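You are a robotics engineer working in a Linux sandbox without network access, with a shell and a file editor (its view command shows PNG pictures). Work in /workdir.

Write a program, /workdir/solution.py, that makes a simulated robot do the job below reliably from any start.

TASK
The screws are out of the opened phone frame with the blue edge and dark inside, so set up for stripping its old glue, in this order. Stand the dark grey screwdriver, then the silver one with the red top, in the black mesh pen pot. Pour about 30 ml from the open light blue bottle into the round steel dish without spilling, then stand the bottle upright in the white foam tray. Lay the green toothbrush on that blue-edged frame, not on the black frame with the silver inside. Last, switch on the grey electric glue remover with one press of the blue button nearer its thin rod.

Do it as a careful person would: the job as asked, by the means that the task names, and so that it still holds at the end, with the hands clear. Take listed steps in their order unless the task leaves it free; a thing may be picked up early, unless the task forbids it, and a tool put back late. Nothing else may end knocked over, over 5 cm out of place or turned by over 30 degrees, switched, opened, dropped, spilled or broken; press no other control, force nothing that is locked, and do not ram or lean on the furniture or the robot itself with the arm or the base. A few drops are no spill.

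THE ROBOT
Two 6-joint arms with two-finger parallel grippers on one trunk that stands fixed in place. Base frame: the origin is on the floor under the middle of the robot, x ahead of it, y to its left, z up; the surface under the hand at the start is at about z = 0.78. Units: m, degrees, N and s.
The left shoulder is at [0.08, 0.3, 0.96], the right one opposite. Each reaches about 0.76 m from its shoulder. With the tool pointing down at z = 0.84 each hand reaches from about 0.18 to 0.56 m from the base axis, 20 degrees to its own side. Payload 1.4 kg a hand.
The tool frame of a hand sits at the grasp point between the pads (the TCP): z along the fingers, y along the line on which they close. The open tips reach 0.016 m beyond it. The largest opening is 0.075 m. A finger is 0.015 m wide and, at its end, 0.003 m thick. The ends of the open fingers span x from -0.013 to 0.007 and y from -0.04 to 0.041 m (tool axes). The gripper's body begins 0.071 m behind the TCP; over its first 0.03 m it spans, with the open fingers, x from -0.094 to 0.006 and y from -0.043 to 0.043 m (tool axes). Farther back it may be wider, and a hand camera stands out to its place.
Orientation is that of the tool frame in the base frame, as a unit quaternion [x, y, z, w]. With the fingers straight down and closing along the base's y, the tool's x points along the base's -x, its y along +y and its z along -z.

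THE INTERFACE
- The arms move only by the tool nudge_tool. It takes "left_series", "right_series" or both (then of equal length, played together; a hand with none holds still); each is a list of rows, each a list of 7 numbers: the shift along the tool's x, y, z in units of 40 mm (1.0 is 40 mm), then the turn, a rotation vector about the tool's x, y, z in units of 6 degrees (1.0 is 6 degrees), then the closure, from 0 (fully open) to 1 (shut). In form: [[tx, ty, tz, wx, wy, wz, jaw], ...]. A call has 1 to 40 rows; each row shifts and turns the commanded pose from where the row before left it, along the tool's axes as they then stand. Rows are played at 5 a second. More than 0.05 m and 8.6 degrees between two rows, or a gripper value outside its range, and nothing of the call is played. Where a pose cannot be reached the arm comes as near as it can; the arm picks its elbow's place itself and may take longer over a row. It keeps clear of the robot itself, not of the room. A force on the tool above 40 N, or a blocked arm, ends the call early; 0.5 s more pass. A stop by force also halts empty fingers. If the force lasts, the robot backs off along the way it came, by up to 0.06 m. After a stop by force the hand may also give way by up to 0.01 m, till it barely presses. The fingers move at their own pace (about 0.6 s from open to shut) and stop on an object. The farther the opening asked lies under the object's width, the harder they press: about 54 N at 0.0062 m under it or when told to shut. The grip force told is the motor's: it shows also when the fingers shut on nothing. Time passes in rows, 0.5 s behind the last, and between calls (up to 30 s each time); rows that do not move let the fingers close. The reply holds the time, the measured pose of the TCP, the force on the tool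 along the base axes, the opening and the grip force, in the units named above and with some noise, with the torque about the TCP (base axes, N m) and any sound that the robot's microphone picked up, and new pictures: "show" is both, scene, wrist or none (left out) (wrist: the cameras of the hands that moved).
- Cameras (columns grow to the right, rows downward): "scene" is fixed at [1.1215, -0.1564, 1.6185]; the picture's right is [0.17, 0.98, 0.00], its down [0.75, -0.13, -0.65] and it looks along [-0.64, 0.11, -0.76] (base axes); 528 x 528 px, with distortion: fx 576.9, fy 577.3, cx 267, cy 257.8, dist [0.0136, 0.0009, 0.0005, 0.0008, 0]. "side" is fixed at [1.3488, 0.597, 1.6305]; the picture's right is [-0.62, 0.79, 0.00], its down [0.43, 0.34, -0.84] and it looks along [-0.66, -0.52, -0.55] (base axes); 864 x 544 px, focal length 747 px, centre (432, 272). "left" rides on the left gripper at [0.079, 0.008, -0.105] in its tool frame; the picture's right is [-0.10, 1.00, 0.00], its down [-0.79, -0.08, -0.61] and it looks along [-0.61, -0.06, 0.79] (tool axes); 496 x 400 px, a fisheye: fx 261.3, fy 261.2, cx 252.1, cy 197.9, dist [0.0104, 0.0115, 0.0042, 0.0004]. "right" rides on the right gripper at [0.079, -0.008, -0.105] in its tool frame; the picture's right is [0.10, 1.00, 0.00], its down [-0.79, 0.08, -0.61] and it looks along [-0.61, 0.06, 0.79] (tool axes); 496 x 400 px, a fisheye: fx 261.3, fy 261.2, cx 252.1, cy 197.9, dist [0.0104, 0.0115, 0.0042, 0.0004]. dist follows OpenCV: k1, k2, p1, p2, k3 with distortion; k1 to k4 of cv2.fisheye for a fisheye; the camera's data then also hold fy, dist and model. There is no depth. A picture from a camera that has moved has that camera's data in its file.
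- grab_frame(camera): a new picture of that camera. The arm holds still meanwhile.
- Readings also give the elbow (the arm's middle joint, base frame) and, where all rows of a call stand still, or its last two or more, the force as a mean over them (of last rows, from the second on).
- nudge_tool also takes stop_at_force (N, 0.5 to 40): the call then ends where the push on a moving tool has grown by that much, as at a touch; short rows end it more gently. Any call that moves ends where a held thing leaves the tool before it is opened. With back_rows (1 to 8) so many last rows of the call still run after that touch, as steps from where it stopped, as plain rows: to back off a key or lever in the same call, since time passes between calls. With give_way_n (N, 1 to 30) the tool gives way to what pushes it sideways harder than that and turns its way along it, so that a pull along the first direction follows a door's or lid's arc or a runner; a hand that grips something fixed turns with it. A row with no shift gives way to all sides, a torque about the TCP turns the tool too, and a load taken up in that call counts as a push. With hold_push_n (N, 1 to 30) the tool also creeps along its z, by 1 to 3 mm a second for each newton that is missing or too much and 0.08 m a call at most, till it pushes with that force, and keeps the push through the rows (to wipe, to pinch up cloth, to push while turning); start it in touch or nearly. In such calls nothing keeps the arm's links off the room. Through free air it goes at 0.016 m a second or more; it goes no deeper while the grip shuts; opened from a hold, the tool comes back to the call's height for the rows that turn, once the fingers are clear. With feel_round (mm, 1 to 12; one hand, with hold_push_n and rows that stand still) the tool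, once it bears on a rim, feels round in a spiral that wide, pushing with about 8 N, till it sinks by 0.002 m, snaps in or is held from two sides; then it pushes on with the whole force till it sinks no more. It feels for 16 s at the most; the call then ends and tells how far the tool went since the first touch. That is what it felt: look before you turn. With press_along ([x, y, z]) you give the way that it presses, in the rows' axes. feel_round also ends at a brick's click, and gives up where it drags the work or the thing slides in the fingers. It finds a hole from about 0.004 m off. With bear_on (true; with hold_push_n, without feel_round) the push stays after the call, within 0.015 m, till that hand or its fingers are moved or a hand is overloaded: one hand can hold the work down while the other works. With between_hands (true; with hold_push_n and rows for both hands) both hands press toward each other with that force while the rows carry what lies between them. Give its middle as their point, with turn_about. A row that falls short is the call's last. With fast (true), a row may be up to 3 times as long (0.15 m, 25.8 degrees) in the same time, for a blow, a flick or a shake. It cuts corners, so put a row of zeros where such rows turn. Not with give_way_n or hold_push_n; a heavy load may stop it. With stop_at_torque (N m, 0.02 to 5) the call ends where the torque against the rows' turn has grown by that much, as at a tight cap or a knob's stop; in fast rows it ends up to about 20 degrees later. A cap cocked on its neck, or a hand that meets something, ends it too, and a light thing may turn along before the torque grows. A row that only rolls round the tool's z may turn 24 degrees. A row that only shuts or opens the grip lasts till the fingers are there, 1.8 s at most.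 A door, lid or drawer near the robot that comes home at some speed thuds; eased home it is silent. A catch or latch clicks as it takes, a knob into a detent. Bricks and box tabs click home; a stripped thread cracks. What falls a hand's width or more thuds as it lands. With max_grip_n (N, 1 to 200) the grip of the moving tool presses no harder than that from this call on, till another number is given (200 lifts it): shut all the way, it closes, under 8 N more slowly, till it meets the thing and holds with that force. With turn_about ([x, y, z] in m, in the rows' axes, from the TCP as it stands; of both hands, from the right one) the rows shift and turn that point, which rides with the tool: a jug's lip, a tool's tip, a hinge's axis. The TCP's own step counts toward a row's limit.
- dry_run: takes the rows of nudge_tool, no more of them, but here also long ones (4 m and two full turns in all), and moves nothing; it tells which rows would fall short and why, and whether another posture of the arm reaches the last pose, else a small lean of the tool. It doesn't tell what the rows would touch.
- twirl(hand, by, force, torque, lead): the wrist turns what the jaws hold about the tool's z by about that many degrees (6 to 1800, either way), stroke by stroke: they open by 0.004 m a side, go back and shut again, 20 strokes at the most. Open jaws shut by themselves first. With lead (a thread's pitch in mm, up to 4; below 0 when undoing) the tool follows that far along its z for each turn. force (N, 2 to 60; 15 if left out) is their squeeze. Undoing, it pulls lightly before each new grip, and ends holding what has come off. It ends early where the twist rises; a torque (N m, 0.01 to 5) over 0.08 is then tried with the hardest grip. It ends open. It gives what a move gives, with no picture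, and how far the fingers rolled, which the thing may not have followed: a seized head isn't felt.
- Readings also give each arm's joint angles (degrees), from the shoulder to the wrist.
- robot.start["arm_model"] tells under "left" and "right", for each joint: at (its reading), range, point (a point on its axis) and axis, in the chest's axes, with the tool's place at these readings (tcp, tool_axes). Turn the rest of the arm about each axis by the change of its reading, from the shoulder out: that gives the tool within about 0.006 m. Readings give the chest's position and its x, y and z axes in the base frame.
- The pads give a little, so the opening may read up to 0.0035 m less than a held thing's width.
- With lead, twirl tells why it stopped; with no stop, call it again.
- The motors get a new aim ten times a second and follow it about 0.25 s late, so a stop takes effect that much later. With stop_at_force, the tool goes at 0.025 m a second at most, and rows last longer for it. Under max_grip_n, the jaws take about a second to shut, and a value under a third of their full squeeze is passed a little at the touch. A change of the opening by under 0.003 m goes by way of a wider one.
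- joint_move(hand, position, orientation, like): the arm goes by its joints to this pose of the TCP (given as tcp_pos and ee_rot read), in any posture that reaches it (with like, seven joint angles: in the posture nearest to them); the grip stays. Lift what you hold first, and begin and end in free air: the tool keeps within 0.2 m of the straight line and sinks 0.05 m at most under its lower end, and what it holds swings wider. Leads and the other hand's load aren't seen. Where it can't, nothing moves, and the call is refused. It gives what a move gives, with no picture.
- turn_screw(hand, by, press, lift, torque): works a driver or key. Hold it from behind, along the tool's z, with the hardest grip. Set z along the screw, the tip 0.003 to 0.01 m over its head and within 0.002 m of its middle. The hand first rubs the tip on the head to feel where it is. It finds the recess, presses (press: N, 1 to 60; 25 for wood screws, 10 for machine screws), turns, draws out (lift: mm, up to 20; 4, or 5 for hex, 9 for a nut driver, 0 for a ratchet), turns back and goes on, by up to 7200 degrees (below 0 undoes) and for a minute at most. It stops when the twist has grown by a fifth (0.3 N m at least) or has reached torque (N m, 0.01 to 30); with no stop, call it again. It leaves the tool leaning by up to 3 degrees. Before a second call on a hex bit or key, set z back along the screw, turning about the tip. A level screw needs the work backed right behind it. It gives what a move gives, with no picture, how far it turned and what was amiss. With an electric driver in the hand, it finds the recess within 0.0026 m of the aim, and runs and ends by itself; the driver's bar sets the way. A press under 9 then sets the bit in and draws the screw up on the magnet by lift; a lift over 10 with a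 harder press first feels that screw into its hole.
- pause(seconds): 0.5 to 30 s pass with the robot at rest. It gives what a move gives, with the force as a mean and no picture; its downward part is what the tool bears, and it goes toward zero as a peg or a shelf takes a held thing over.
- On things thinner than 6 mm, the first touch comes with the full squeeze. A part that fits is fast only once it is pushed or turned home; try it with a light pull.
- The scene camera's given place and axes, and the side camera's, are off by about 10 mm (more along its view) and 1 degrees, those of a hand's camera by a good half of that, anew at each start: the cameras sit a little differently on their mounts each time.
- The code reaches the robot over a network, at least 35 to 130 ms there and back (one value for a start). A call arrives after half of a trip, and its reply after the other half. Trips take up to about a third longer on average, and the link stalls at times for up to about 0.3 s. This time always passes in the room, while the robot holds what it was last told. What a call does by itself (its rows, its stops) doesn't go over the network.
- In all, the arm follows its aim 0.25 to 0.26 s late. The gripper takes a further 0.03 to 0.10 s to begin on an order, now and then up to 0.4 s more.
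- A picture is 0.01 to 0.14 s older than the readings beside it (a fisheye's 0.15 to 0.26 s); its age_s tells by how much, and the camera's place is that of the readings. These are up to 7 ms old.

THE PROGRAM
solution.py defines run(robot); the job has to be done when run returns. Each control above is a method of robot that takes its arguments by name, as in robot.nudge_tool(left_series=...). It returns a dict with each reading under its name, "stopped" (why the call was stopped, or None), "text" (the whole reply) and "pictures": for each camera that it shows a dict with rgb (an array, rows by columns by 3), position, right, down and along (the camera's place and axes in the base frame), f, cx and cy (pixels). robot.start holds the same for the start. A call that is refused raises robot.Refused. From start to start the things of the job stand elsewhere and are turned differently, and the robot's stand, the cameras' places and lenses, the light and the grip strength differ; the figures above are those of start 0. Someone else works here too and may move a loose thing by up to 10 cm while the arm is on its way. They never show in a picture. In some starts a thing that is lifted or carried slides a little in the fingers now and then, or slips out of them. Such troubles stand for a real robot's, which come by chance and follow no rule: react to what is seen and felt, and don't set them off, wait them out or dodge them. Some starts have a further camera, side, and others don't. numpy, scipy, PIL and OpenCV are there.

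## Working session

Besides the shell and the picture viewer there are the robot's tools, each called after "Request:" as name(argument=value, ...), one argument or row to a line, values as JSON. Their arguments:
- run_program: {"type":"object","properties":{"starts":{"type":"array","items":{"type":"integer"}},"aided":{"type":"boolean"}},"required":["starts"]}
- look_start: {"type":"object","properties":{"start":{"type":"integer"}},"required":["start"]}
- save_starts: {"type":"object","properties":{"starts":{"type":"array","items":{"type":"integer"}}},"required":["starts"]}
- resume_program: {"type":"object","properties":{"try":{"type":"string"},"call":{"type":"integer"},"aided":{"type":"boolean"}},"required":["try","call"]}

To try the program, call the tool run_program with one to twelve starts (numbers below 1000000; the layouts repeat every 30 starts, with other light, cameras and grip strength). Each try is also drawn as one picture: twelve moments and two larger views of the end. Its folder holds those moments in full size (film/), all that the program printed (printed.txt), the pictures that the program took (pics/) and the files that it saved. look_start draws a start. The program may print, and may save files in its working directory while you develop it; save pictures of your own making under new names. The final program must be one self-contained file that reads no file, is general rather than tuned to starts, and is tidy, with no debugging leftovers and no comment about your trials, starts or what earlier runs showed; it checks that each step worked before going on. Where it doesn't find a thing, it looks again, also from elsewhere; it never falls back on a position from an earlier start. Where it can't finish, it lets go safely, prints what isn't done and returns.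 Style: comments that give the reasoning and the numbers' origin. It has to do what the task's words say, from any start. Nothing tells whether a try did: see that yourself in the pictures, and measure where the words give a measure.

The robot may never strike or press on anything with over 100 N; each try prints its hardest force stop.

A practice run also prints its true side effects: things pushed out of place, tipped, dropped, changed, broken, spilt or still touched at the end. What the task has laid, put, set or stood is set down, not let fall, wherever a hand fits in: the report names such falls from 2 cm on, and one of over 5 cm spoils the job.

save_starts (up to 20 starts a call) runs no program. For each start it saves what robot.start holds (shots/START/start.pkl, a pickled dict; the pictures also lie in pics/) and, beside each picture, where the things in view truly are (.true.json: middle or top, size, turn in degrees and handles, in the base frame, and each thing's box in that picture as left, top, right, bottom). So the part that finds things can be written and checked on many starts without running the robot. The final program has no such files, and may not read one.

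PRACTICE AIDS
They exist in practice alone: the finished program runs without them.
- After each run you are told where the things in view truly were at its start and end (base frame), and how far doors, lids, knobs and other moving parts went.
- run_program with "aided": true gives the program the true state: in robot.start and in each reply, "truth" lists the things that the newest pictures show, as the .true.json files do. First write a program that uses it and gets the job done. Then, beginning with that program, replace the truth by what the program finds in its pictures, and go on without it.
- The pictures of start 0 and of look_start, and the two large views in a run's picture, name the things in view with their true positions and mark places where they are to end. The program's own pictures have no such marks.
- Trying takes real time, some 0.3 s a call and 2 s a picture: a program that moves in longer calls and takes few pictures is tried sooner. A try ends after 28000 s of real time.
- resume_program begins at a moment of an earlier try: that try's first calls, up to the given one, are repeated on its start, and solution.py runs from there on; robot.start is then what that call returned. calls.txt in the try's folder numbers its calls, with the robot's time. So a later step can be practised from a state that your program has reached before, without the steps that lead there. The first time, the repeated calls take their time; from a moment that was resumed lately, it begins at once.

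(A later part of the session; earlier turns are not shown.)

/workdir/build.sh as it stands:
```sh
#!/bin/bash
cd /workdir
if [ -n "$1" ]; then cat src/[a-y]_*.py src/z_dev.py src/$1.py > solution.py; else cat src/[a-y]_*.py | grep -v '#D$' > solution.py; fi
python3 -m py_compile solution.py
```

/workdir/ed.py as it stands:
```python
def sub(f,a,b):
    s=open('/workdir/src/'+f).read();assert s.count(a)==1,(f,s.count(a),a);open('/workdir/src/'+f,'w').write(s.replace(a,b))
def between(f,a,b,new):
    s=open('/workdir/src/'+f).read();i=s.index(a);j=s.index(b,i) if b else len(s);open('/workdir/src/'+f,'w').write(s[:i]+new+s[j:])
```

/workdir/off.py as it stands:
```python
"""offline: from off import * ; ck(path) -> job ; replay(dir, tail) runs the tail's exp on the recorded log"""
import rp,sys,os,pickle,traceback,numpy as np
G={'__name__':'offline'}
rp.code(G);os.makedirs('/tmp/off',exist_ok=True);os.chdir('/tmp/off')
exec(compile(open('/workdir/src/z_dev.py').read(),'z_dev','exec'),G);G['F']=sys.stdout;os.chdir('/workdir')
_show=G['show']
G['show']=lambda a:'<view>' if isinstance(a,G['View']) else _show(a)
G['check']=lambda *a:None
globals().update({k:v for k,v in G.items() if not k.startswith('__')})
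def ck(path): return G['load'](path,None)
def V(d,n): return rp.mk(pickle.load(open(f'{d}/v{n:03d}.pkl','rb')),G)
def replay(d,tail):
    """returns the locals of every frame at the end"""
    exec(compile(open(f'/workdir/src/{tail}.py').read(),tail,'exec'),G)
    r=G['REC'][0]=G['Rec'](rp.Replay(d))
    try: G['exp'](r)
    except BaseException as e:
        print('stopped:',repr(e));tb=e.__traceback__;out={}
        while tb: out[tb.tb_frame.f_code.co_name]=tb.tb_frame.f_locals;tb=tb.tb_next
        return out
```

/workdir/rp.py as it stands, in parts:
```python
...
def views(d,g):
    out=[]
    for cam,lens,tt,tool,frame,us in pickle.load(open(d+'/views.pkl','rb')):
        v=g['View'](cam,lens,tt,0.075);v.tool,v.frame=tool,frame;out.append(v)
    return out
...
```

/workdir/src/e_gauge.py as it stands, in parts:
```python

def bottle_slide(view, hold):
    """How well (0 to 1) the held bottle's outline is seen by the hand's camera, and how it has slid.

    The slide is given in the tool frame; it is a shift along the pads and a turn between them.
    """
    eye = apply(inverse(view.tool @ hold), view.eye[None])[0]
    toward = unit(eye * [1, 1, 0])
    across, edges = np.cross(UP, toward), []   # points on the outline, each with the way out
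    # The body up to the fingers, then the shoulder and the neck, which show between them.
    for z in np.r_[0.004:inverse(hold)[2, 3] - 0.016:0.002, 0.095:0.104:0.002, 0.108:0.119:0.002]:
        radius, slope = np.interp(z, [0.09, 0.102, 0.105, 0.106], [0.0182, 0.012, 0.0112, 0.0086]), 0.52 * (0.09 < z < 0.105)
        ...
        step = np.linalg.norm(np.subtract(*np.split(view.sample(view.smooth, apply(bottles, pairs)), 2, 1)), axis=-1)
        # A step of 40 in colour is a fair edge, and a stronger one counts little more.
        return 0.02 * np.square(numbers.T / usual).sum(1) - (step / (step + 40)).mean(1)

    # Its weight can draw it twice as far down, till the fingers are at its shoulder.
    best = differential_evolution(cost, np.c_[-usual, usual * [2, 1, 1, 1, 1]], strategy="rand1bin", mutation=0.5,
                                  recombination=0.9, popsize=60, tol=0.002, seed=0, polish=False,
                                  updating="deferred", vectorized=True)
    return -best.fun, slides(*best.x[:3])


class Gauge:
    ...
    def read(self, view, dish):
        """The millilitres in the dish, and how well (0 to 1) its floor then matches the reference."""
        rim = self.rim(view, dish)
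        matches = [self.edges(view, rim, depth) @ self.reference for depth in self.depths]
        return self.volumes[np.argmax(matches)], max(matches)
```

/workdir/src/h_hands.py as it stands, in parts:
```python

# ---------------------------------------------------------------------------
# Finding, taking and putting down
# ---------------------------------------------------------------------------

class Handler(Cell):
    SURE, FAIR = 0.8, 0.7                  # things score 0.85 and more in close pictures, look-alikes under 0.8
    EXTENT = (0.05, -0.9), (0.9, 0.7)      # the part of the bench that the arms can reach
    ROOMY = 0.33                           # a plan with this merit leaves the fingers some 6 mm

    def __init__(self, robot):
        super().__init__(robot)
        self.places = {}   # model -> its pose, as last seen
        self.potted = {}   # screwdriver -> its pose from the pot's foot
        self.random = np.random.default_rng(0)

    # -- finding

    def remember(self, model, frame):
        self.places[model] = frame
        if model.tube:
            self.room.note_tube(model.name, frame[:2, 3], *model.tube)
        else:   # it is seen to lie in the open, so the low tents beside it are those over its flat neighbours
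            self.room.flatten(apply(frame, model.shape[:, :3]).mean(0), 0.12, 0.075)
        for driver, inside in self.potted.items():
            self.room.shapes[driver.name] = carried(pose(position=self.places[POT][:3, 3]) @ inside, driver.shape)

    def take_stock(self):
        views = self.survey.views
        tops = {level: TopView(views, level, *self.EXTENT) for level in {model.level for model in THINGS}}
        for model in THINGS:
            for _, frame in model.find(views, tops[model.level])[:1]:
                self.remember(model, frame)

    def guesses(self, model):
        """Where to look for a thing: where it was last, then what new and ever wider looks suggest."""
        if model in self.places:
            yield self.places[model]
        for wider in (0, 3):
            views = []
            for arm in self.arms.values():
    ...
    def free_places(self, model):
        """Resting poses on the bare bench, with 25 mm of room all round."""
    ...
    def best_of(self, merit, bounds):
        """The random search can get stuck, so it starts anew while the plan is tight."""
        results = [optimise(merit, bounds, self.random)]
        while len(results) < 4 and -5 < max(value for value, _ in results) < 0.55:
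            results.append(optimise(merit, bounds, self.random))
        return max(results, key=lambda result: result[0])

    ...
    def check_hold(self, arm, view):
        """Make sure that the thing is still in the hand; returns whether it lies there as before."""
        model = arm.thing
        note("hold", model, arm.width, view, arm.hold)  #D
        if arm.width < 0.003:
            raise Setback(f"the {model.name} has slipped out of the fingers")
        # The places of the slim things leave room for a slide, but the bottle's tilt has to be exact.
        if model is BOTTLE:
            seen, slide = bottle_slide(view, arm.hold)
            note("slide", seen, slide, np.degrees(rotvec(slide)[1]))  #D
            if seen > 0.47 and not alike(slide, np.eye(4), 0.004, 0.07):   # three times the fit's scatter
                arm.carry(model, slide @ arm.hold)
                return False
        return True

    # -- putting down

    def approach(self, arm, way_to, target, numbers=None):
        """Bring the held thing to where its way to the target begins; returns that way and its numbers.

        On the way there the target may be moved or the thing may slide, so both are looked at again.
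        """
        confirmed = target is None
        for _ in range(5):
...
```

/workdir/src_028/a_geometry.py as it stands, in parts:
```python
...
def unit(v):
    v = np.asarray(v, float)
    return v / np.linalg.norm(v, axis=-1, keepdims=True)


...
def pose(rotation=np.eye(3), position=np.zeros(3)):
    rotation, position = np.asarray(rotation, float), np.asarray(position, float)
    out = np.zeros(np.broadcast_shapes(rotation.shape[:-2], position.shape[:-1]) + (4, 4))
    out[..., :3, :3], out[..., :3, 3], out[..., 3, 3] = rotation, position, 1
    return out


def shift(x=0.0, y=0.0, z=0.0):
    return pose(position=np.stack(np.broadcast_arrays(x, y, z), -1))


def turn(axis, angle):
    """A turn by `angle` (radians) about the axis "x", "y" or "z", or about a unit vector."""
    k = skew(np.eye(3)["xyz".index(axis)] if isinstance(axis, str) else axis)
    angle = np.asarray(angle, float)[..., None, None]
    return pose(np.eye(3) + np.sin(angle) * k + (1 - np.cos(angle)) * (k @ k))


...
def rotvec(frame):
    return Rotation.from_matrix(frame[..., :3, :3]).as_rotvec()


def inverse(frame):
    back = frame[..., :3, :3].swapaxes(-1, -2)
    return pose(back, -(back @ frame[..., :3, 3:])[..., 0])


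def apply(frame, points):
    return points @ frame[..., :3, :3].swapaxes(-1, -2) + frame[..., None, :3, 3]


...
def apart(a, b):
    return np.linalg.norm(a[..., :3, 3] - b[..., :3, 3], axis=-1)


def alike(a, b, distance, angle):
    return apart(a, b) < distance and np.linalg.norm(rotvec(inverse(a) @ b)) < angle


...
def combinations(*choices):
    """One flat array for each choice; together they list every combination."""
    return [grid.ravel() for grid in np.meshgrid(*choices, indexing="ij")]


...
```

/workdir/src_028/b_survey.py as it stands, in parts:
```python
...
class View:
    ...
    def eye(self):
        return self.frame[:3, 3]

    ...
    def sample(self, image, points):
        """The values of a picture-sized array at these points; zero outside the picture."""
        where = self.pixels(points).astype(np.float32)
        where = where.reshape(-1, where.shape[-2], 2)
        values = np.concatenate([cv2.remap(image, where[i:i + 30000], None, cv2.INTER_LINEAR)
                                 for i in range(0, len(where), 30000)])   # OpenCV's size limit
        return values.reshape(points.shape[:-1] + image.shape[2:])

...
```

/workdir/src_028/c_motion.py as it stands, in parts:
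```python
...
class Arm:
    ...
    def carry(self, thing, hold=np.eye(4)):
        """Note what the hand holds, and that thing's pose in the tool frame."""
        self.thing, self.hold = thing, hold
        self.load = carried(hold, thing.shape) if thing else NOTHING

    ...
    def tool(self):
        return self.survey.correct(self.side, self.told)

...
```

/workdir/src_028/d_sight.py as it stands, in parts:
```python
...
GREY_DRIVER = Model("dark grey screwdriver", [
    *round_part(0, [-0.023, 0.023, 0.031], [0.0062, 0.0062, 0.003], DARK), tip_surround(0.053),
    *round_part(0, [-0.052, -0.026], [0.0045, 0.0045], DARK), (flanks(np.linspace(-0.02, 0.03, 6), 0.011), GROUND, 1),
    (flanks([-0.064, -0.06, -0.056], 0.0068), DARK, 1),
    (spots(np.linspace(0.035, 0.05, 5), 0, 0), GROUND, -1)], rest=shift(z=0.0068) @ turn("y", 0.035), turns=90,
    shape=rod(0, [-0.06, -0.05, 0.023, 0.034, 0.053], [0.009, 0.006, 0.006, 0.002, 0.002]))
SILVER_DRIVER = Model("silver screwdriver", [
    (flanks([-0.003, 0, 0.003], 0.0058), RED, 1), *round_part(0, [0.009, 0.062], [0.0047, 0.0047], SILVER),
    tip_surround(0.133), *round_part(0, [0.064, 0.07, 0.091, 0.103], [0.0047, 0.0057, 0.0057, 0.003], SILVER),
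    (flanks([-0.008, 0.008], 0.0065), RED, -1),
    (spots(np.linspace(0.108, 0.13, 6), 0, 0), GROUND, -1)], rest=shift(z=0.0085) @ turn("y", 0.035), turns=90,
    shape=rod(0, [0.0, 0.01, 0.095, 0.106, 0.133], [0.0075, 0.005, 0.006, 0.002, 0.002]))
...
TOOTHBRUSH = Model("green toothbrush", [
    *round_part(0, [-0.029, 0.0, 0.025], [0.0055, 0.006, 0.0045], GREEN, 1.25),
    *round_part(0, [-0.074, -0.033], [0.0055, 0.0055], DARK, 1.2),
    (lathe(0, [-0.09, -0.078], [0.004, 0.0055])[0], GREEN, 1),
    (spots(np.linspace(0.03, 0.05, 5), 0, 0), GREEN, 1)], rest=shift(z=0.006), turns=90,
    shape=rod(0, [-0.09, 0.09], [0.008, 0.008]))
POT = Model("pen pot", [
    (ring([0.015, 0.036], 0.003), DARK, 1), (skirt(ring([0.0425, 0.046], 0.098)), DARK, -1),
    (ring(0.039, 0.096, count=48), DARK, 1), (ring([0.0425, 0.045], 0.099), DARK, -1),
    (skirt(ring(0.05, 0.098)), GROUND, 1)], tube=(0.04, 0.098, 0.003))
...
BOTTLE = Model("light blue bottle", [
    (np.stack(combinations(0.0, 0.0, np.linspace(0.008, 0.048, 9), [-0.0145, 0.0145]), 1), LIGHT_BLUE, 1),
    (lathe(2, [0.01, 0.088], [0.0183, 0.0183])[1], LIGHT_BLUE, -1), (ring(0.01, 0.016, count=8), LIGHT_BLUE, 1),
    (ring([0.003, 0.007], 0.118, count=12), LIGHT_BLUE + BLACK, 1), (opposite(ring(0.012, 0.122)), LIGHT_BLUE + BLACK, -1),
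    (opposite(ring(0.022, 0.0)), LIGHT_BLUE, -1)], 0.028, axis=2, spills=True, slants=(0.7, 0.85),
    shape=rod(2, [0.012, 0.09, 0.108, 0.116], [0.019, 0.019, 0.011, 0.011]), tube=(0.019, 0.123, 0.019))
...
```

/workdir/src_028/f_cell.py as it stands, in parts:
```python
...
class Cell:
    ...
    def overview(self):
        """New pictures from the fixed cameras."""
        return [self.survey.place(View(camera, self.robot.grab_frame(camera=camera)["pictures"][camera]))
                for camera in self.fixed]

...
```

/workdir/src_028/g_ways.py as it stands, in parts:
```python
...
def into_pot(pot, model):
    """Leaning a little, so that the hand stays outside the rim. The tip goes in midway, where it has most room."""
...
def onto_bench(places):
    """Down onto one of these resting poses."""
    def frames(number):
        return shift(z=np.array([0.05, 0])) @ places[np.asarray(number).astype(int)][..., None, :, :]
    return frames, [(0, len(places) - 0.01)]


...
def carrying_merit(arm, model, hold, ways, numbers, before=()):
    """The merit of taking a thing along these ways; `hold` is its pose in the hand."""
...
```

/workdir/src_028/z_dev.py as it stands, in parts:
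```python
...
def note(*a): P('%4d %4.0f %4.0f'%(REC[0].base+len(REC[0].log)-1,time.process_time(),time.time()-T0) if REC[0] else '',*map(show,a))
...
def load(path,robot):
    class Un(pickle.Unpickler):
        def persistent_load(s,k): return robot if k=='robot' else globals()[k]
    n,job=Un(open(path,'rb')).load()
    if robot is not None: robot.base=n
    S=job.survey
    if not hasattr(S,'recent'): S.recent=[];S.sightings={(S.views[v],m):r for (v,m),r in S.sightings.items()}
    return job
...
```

View /workdir/view/s.png

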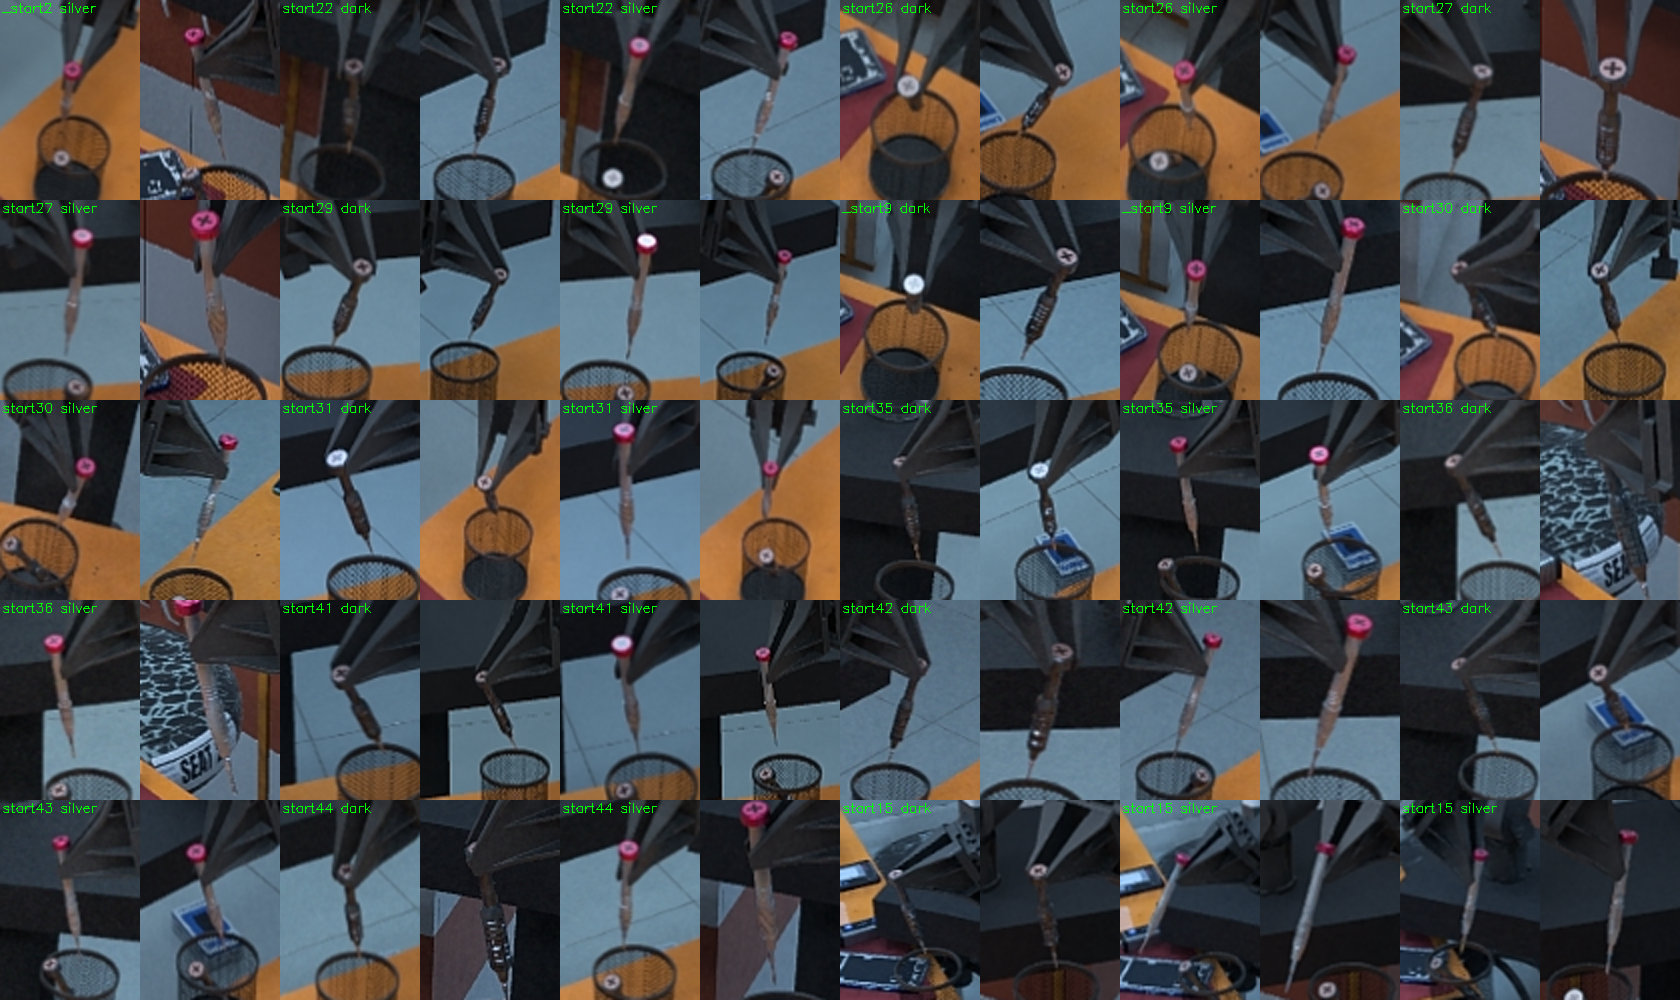

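```bash
cd /workdir && cat > t_sw3.py <<'E'
from off import *
import pickle,time
C=pickle.load(open('view/swcases.pkl','rb'))
PROF={'dark':([-.05,-.026,-.023,.023,.031,.033,.052],[.0045,.0045,.0062,.0062,.003,.0016,.001],-.059),
      'silver':([.034,.062,.07,.091,.103,.112,.132],[.0047,.0047,.0057,.0057,.003,.0016,.001],.026)}
ANG=np.radians(np.arange(-70,71,2.))
def profile(m,views,tool,hold):
    xs,rs,g=PROF[m];x=np.linspace(xs[0],xs[-1],50);r=np.interp(x,xs,rs)
    piv=apply(hold,np.array([[g,0,0]]))[0]
    holds=pose(position=piv)@turn('y',ANG)@pose(position=-piv)@hold
    F=tool@holds;out=[]
    for v in views:
        c=apply(F,x[:,None]*[1,0,0])
        ac=unit(np.cross(F[:,:3,0],F[:,:3,3]-v.eye))[:,None]
        d=np.maximum(np.linalg.norm(c-v.eye,axis=-1,keepdims=True)/v.lens['f']*1.0,.0006)
        best=[]
        for a in np.linspace(-.004,.004,9):
            for b in np.linspace(-.05,.05,7):
                mid=c+ac*(a+b*(x-g))[:,None]
                st=[np.linalg.norm(v.sample(v.smooth,mid+s*ac*(r[:,None]+d))-v.sample(v.smooth,mid+s*ac*np.maximum(r[:,None]-d,0)),axis=-1) for s in(-1,1)]
                st=np.minimum(*st);best.append((st/(st+25)).mean(1))
        out.append(np.max(best,0))
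    return np.array(out)
for d,m,h,ks,w in C:
    vs=[V(d,k) for k in ks];t=time.time()
    p=profile(m,vs,vs[0].tool,h);s=p.mean(0);k=s.argmax()
    near=abs(ANG-ANG[k])<.14;far=abs(ANG-ANG[k])>.3
    print(d[5:],m,'%.0f'%np.degrees(ANG[k]),'each',np.degrees(ANG[p.argmax(1)]).round(),p.max(1).round(2),'best %.2f'%s[k],'far %.2f'%s[far].max(),'zero %.2f'%s[abs(ANG)<.08].max(),'%.1fs'%(time.time()-t))
E
python3 t_sw3.py
```

```text
025_start10 dark 0 each [6. 0. 2.] [0.5  0.44 0.66] best 0.51 far 0.36 zero 0.51 0.2s
025_start10 silver 0 each [-6.  4. 36.] [0.51 0.68 0.69] best 0.59 far 0.39 zero 0.59 0.2s
025_start17 dark 2 each [4. 0. 0.] [0.52 0.68 0.65] best 0.61 far 0.38 zero 0.61 0.2s
025_start17 silver 2 each [-10.   2.   2.] [0.46 0.55 0.5 ] best 0.50 far 0.36 zero 0.50 0.2s
025_start18 dark 0 each [ 6. -4.  0.] [0.53 0.48 0.65] best 0.53 far 0.39 zero 0.53 0.2s
025_start18 silver 2 each [-10.   0.  44.] [0.42 0.57 0.66] best 0.52 far 0.45 zero 0.52 0.2s
025_start20 dark 0 each [-4.  2.  2.] [0.47 0.49 0.73] best 0.56 far 0.38 zero 0.56 0.2s
025_start20 silver 4 each [-6.  4.  4.] [0.51 0.66 0.66] best 0.60 far 0.39 zero 0.60 0.1s
025_start3 dark 0 each [28. -2.  4.] [0.58 0.41 0.4 ] best 0.37 far 0.31 zero 0.37 0.2s
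025_start3 silver 6 each [-12.   6.   6.] [0.66 0.65 0.69] best 0.64 far 0.48 zero 0.62 0.2s
025_start4 dark 4 each [ 8. 26. 20.] [0.55 0.63 0.49] best 0.45 far 0.43 zero 0.45 0.2s
025_start4 silver -2 each [-10.   2.   0.] [0.58 0.67 0.58] best 0.58 far 0.52 zero 0.58 0.2s
025_start7 dark 4 each [6. 2. 2.] [0.59 0.71 0.44] best 0.56 far 0.36 zero 0.56 0.1s
025_start7 silver 0 each [-2.  4.  0.] [0.59 0.64 0.37] best 0.52 far 0.40 zero 0.52 0.1s
025_start8 dark -2 each [ 8. -2. -2.] [0.54 0.61 0.62] best 0.55 far 0.34 zero 0.55 0.1s
025_start8 silver 0 each [-8. 40. -2.] [0.51 0.61 0.56] best 0.53 far 0.37 zero 0.53 0.1s
027_start15 dark 2 each [44.  2. -2.] [0.69 0.37 0.42] best 0.45 far 0.36 zero 0.45 0.1s
027_start15 silver 40 each [28. 44. 44.] [0.56 0.55 0.72] best 0.60 far 0.38 zero 0.19 0.1s
027_start15 silver -2 each [-6.  4. -2.] [0.48 0.71 0.72] best 0.62 far 0.27 zero 0.62 0.1s
027_start19 dark 2 each [ 34.   2. -16.] [0.63 0.47 0.44] best 0.42 far 0.33 zero 0.42 0.2s
027_start19 silver 2 each [-16.   4.   2.] [0.65 0.52 0.74] best 0.61 far 0.46 zero 0.61 0.2s
027_start2 dark 2 each [ 6. 66. -2.] [0.63 0.53 0.59] best 0.55 far 0.35 zero 0.55 0.2s
027_start2 silver 0 each [ 0. 36. -2.] [0.52 0.6  0.44] best 0.46 far 0.38 zero 0.46 0.2s
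027_start22 dark 0 each [0. 2. 4.] [0.65 0.47 0.72] best 0.61 far 0.37 zero 0.61 0.2s
027_start22 silver 2 each [-10.   6.   4.] [0.64 0.72 0.56] best 0.62 far 0.46 zero 0.62 0.2s
027_start26 dark 6 each [ 6. -2. -2.] [0.6  0.55 0.64] best 0.57 far 0.37 zero 0.55 0.2s
027_start26 silver 2 each [-20.   2.   4.] [0.61 0.5  0.62] best 0.56 far 0.43 zero 0.56 0.2s
027_start27 dark 2 each [ 26.   0. -42.] [0.62 0.64 0.69] best 0.52 far 0.42 zero 0.52 0.1s
027_start27 silver 0 each [-4.  4.  0.] [0.57 0.6  0.45] best 0.52 far 0.38 zero 0.52 0.2s
027_start29 dark 4 each [4. 2. 4.] [0.56 0.76 0.77] best 0.69 far 0.39 zero 0.69 0.2s
027_start29 silver 0 each [-16.   6.   4.] [0.56 0.71 0.7 ] best 0.64 far 0.39 zero 0.64 0.2s
027_start9 dark 6 each [ 6. 10.  4.] [0.62 0.69 0.7 ] best 0.60 far 0.36 zero 0.60 0.2s
027_start9 silver 4 each [ 4. 30.  2.] [0.56 0.63 0.69] best 0.60 far 0.41 zero 0.60 0.2s
028_start30 dark 2 each [2. 2. 4.] [0.57 0.41 0.75] best 0.57 far 0.37 zero 0.57 0.2s
028_start30 silver 2 each [-8.  4. -2.] [0.44 0.56 0.55] best 0.50 far 0.34 zero 0.50 0.1s
028_start31 dark 4 each [4. 2. 2.] [0.56 0.76 0.6 ] best 0.64 far 0.40 zero 0.64 0.2s
028_start31 silver 4 each [-2.  6. 68.] [0.46 0.65 0.59] best 0.55 far 0.41 zero 0.55 0.2s
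028_start35 dark 0 each [10.  0.  4.] [0.5  0.5  0.71] best 0.56 far 0.32 zero 0.56 0.2s
028_start35 silver 4 each [4. 2. 4.] [0.45 0.7  0.62] best 0.59 far 0.36 zero 0.59 0.1s
028_start36 dark 4 each [  4.  -2. -70.] [0.51 0.59 0.49] best 0.52 far 0.37 zero 0.52 0.2s
028_start36 silver 2 each [ -6.   6. -68.] [0.55 0.67 0.54] best 0.56 far 0.44 zero 0.56 0.1s
028_start41 dark 0 each [ 6. -2.  0.] [0.55 0.68 0.66] best 0.62 far 0.32 zero 0.62 0.2s
028_start41 silver 4 each [4. 2. 4.] [0.54 0.68 0.7 ] best 0.64 far 0.36 zero 0.64 0.2s
028_start42 dark 4 each [14. -2.  4.] [0.64 0.71 0.53] best 0.62 far 0.32 zero 0.62 0.2s
028_start42 silver 2 each [54. -2.  2.] [0.37 0.52 0.67] best 0.51 far 0.30 zero 0.51 0.2s
028_start43 dark 4 each [6. 2. 0.] [0.57 0.44 0.61] best 0.54 far 0.36 zero 0.54 0.1s
028_start43 silver -2 each [-6. -2. -2.] [0.53 0.6  0.57] best 0.56 far 0.37 zero 0.56 0.1s
028_start44 dark 2 each [-70.   0.   2.] [0.57 0.69 0.47] best 0.56 far 0.27 zero 0.56 0.2s
028_start44 silver 2 each [12.  6. -2.] [0.5  0.66 0.46] best 0.52 far 0.36 zero 0.52 0.2s
```

```bash
cd /workdir && PYTHONPATH=. python3 - <<'E'
from ed import *
s=open('src/e_gauge.py').read()
head='''

# ---------------------------------------------------------------------------
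# Measuring how a thing has slid in the fingers, and what is in the dish
# ---------------------------------------------------------------------------

# The screwdrivers beyond the fingers: places along them, and their radii there.
OUTLINES = {GREY_DRIVER: ([-0.05, -0.026, -0.023, 0.023, 0.031, 0.033, 0.052],
                          [0.0045, 0.0045, 0.0062, 0.0062, 0.003, 0.0016, 0.001]),
            SILVER_DRIVER: ([0.034, 0.062, 0.07, 0.091, 0.103, 0.112, 0.132],
                            [0.0047, 0.0047, 0.0057, 0.0057, 0.003, 0.0016, 0.001])}


def driver_slide(model, views, hold):
    """How a held screwdriver has swung about the fingertips; the first view is the hand's own.

    Each camera alone is easily misled by other edges, but they agree only on the true outline.
    """
    places, radii = OUTLINES[model]
    along = np.linspace(places[0], places[-1], 50)
    radius = np.interp(along, places, radii)[:, None]
    angles = np.radians(np.arange(-70, 71, 2))
    slides = shift(z=0.011) @ turn("y", angles) @ shift(z=-0.011)
    frames, scores = views[0].tool @ slides @ hold, []
    aside, askew = combinations(np.linspace(-0.004, 0.004, 9), np.linspace(-0.05, 0.05, 7))   # a camera's error
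    errors = (aside[:, None] + askew[:, None] * (along - along[0]))[:, None, :, None]
    for view in views:
        across = unit(np.cross(frames[:, :3, 0], frames[:, :3, 3] - view.eye))[:, None]
        axis = apply(frames, along[:, None] * [1, 0, 0]) + across * errors
        pixel = max(apart(view.frame, frames[0]) / view.lens["f"], 0.0006)
        step = np.min([np.linalg.norm(view.sample(view.smooth, axis + side * (radius + pixel))
                                      - view.sample(view.smooth, axis + side * np.maximum(radius - pixel, 0)), axis=-1)
                       for side in (across, -across)], 0)
        scores.append((step / (step + 25)).mean(-1).max(0))
    scores = np.mean(scores, 0)
    note("swing", np.degrees(angles[scores.argmax()]), scores.max(), scores.max() - scores[abs(angles) < 0.08].max(), views)  #D
    # The true outline scores about 0.55 and a wrong one under 0.4.
    return slides[scores.argmax()] if scores.max() > scores[abs(angles) < 0.08].max() + 0.12 else np.eye(4)
'''
open('src/e_gauge.py','w').write(head+s)
between('e_gauge.py','def bottle_slide','    eye =','''def bottle_slide(view, hold):
    """How the held bottle has slid, by its outline in the hand's camera: along the pads, and turning between them."""
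''')
sub('e_gauge.py',"    return -best.fun, slides(*best.x[:3])\n",'''    note("slide", -best.fun, slides(*best.x[:3]), np.degrees(best.x[2]))  #D
    # The true outline scores 0.55 or more, and a wrong one under 0.45.
    return slides(*best.x[:3]) if -best.fun > 0.47 else np.eye(4)
''')
between('h_hands.py',"        # The places of the slim things leave room","    # -- putting down",'''        if model is TOOTHBRUSH:   # it is held in the middle, so its weight cannot swing it
            return True
        slide = bottle_slide(view, arm.hold) if model is BOTTLE else driver_slide(model, [view, *self.overview()], arm.hold)
        if alike(slide, np.eye(4), 0.004, 0.07):   # three times the fits' scatter
            return True
        arm.carry(model, slide @ arm.hold)
        return False

''')
E
cat > t_sw4.py <<'E'
from off import *
import pickle,time
C=pickle.load(open('view/swcases.pkl','rb'));M={'dark':GREY_DRIVER,'silver':SILVER_DRIVER}
G['note']=lambda *a:None
for keep in (3,2):
  for wrong in (0,12,20,45):
    res=[]
    for d,m,h,ks,w in C:
        if d.endswith('027_start15') and ks[0]==36: continue
        vs=[V(d,k) for k in ks][:keep];sg=np.sign(h[0,0])
        h2=shift(z=.011)@turn('y',sg*np.radians(wrong))@shift(z=-.011)@h
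        s=G['driver_slide'](M[m],vs,h2);res.append(np.degrees(rotvec(s@h2@inverse(h))[1])*sg)
    res=np.array(res);print(keep,wrong,'left over: ok',(abs(res)<8.1).sum(),'missed',(abs(res-wrong)<1).sum()*(wrong>0),'bad',res[(abs(res)>8.1)&(abs(res-wrong)>1)].round())
E
python3 t_sw4.py
```

```text
3 0 left over: ok 48 missed 0 bad []
3 12 left over: ok 6 missed 42 bad []
3 20 left over: ok 39 missed 9 bad []
3 45 left over: ok 45 missed 2 bad [93.]
2 0 left over: ok 48 missed 0 bad []
2 12 left over: ok 6 missed 42 bad []
2 20 left over: ok 33 missed 14 bad [10.]
2 45 left over: ok 40 missed 3 bad [  9. 111.  11.   9.   9.]
```

```bash
cd /workdir && sed -i 's/\.max() + 0\.12 else np\.eye(4)/.max() + 0.1 else np.eye(4)/' src/e_gauge.py && cat > t_sw5.py <<'E'
from off import *
import pickle,time
C=pickle.load(open('view/swcases.pkl','rb'));M={'dark':GREY_DRIVER,'silver':SILVER_DRIVER}
G['note']=lambda *a:None
for d,m,h,ks,w in C:
    if not any(k in d for k in('028_start30','028_start35','027_start15','027_start9')): continue
    job=ck(d+'/ck_%d.pkl'%(2 if m=='dark' else 3));arm=job.arms[V(d,ks[0]).camera];model=M[m];out=[]
    job.overview=lambda:job.survey.views[:2]
    places=job.free_places(model)
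    for a in (0,20,45,65):
        h2=shift(z=.011)@turn('y',-np.sign(h[0,0] if m=='dark' else -h[0,0])*np.radians(a))@shift(z=-.011)@h
        assert a==0 or (h2[2,0]>h[2,0])
        for way in (into_pot(job.places[POT],model),onto_bench(places)):
            out.append(job.best_of(lambda n:carrying_merit(arm,model,h2,[way],n),way[1])[0])
    print(d[5:],m,np.round(out,2).reshape(-1,2).tolist())
E
python3 t_sw5.py
```

```text
027_start15 dark [[0.51, 2.16], [1.18, 1.72], [1.08, -1.21], [0.9, -1.3]]Traceback (most recent call last):
  File "/workdir/t_sw5.py", line 12, in <module>
    assert a==0 or (h2[2,0]>h[2,0])
           ^^^^^^^^^^^^^^^^^^^^^^^^
AssertionError
```

```bash
cd /workdir && sed -i "s/-np.sign(h\[0,0\] if m=='dark' else -h\[0,0\])/-np.sign(h[0,0])/; /assert a==0/d" t_sw5.py && python3 t_sw5.py
```

```text
027_start15 dark [[0.51, 2.16], [1.18, 1.72], [1.08, -1.21], [0.9, -1.3]]
027_start15 silver [[0.57, 2.01], [0.59, 0.35], [0.57, -1.3], [0.6, -1.3]]
027_start15 silver [[0.56, 1.59], [0.65, -0.18], [0.65, -1.32], [0.58, -10.36]]
027_start9 dark [[0.43, 2.14], [1.12, 1.54], [1.33, 0.94], [1.33, -0.1]]
027_start9 silver [[0.1, 0.83], [0.21, -10.11], [0.29, 0.03], [0.01, -1.0]]
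028_start30 dark [[0.49, 2.04], [1.19, 1.95], [1.34, 1.08], [1.32, -0.15]]
028_start30 silver [[0.5, -10.19], [0.56, 1.31], [0.61, -10.22], [0.65, -1.12]]
028_start35 dark [[1.07, 1.89], [1.23, 1.16], [1.29, -0.6], [1.28, -1.19]]
028_start35 silver [[0.56, 1.15], [0.64, 1.27], [0.65, -0.25], [0.67, -1.0]]
```

```bash
cd /workdir && ./build.sh z_full
```

```text
(no output)
```

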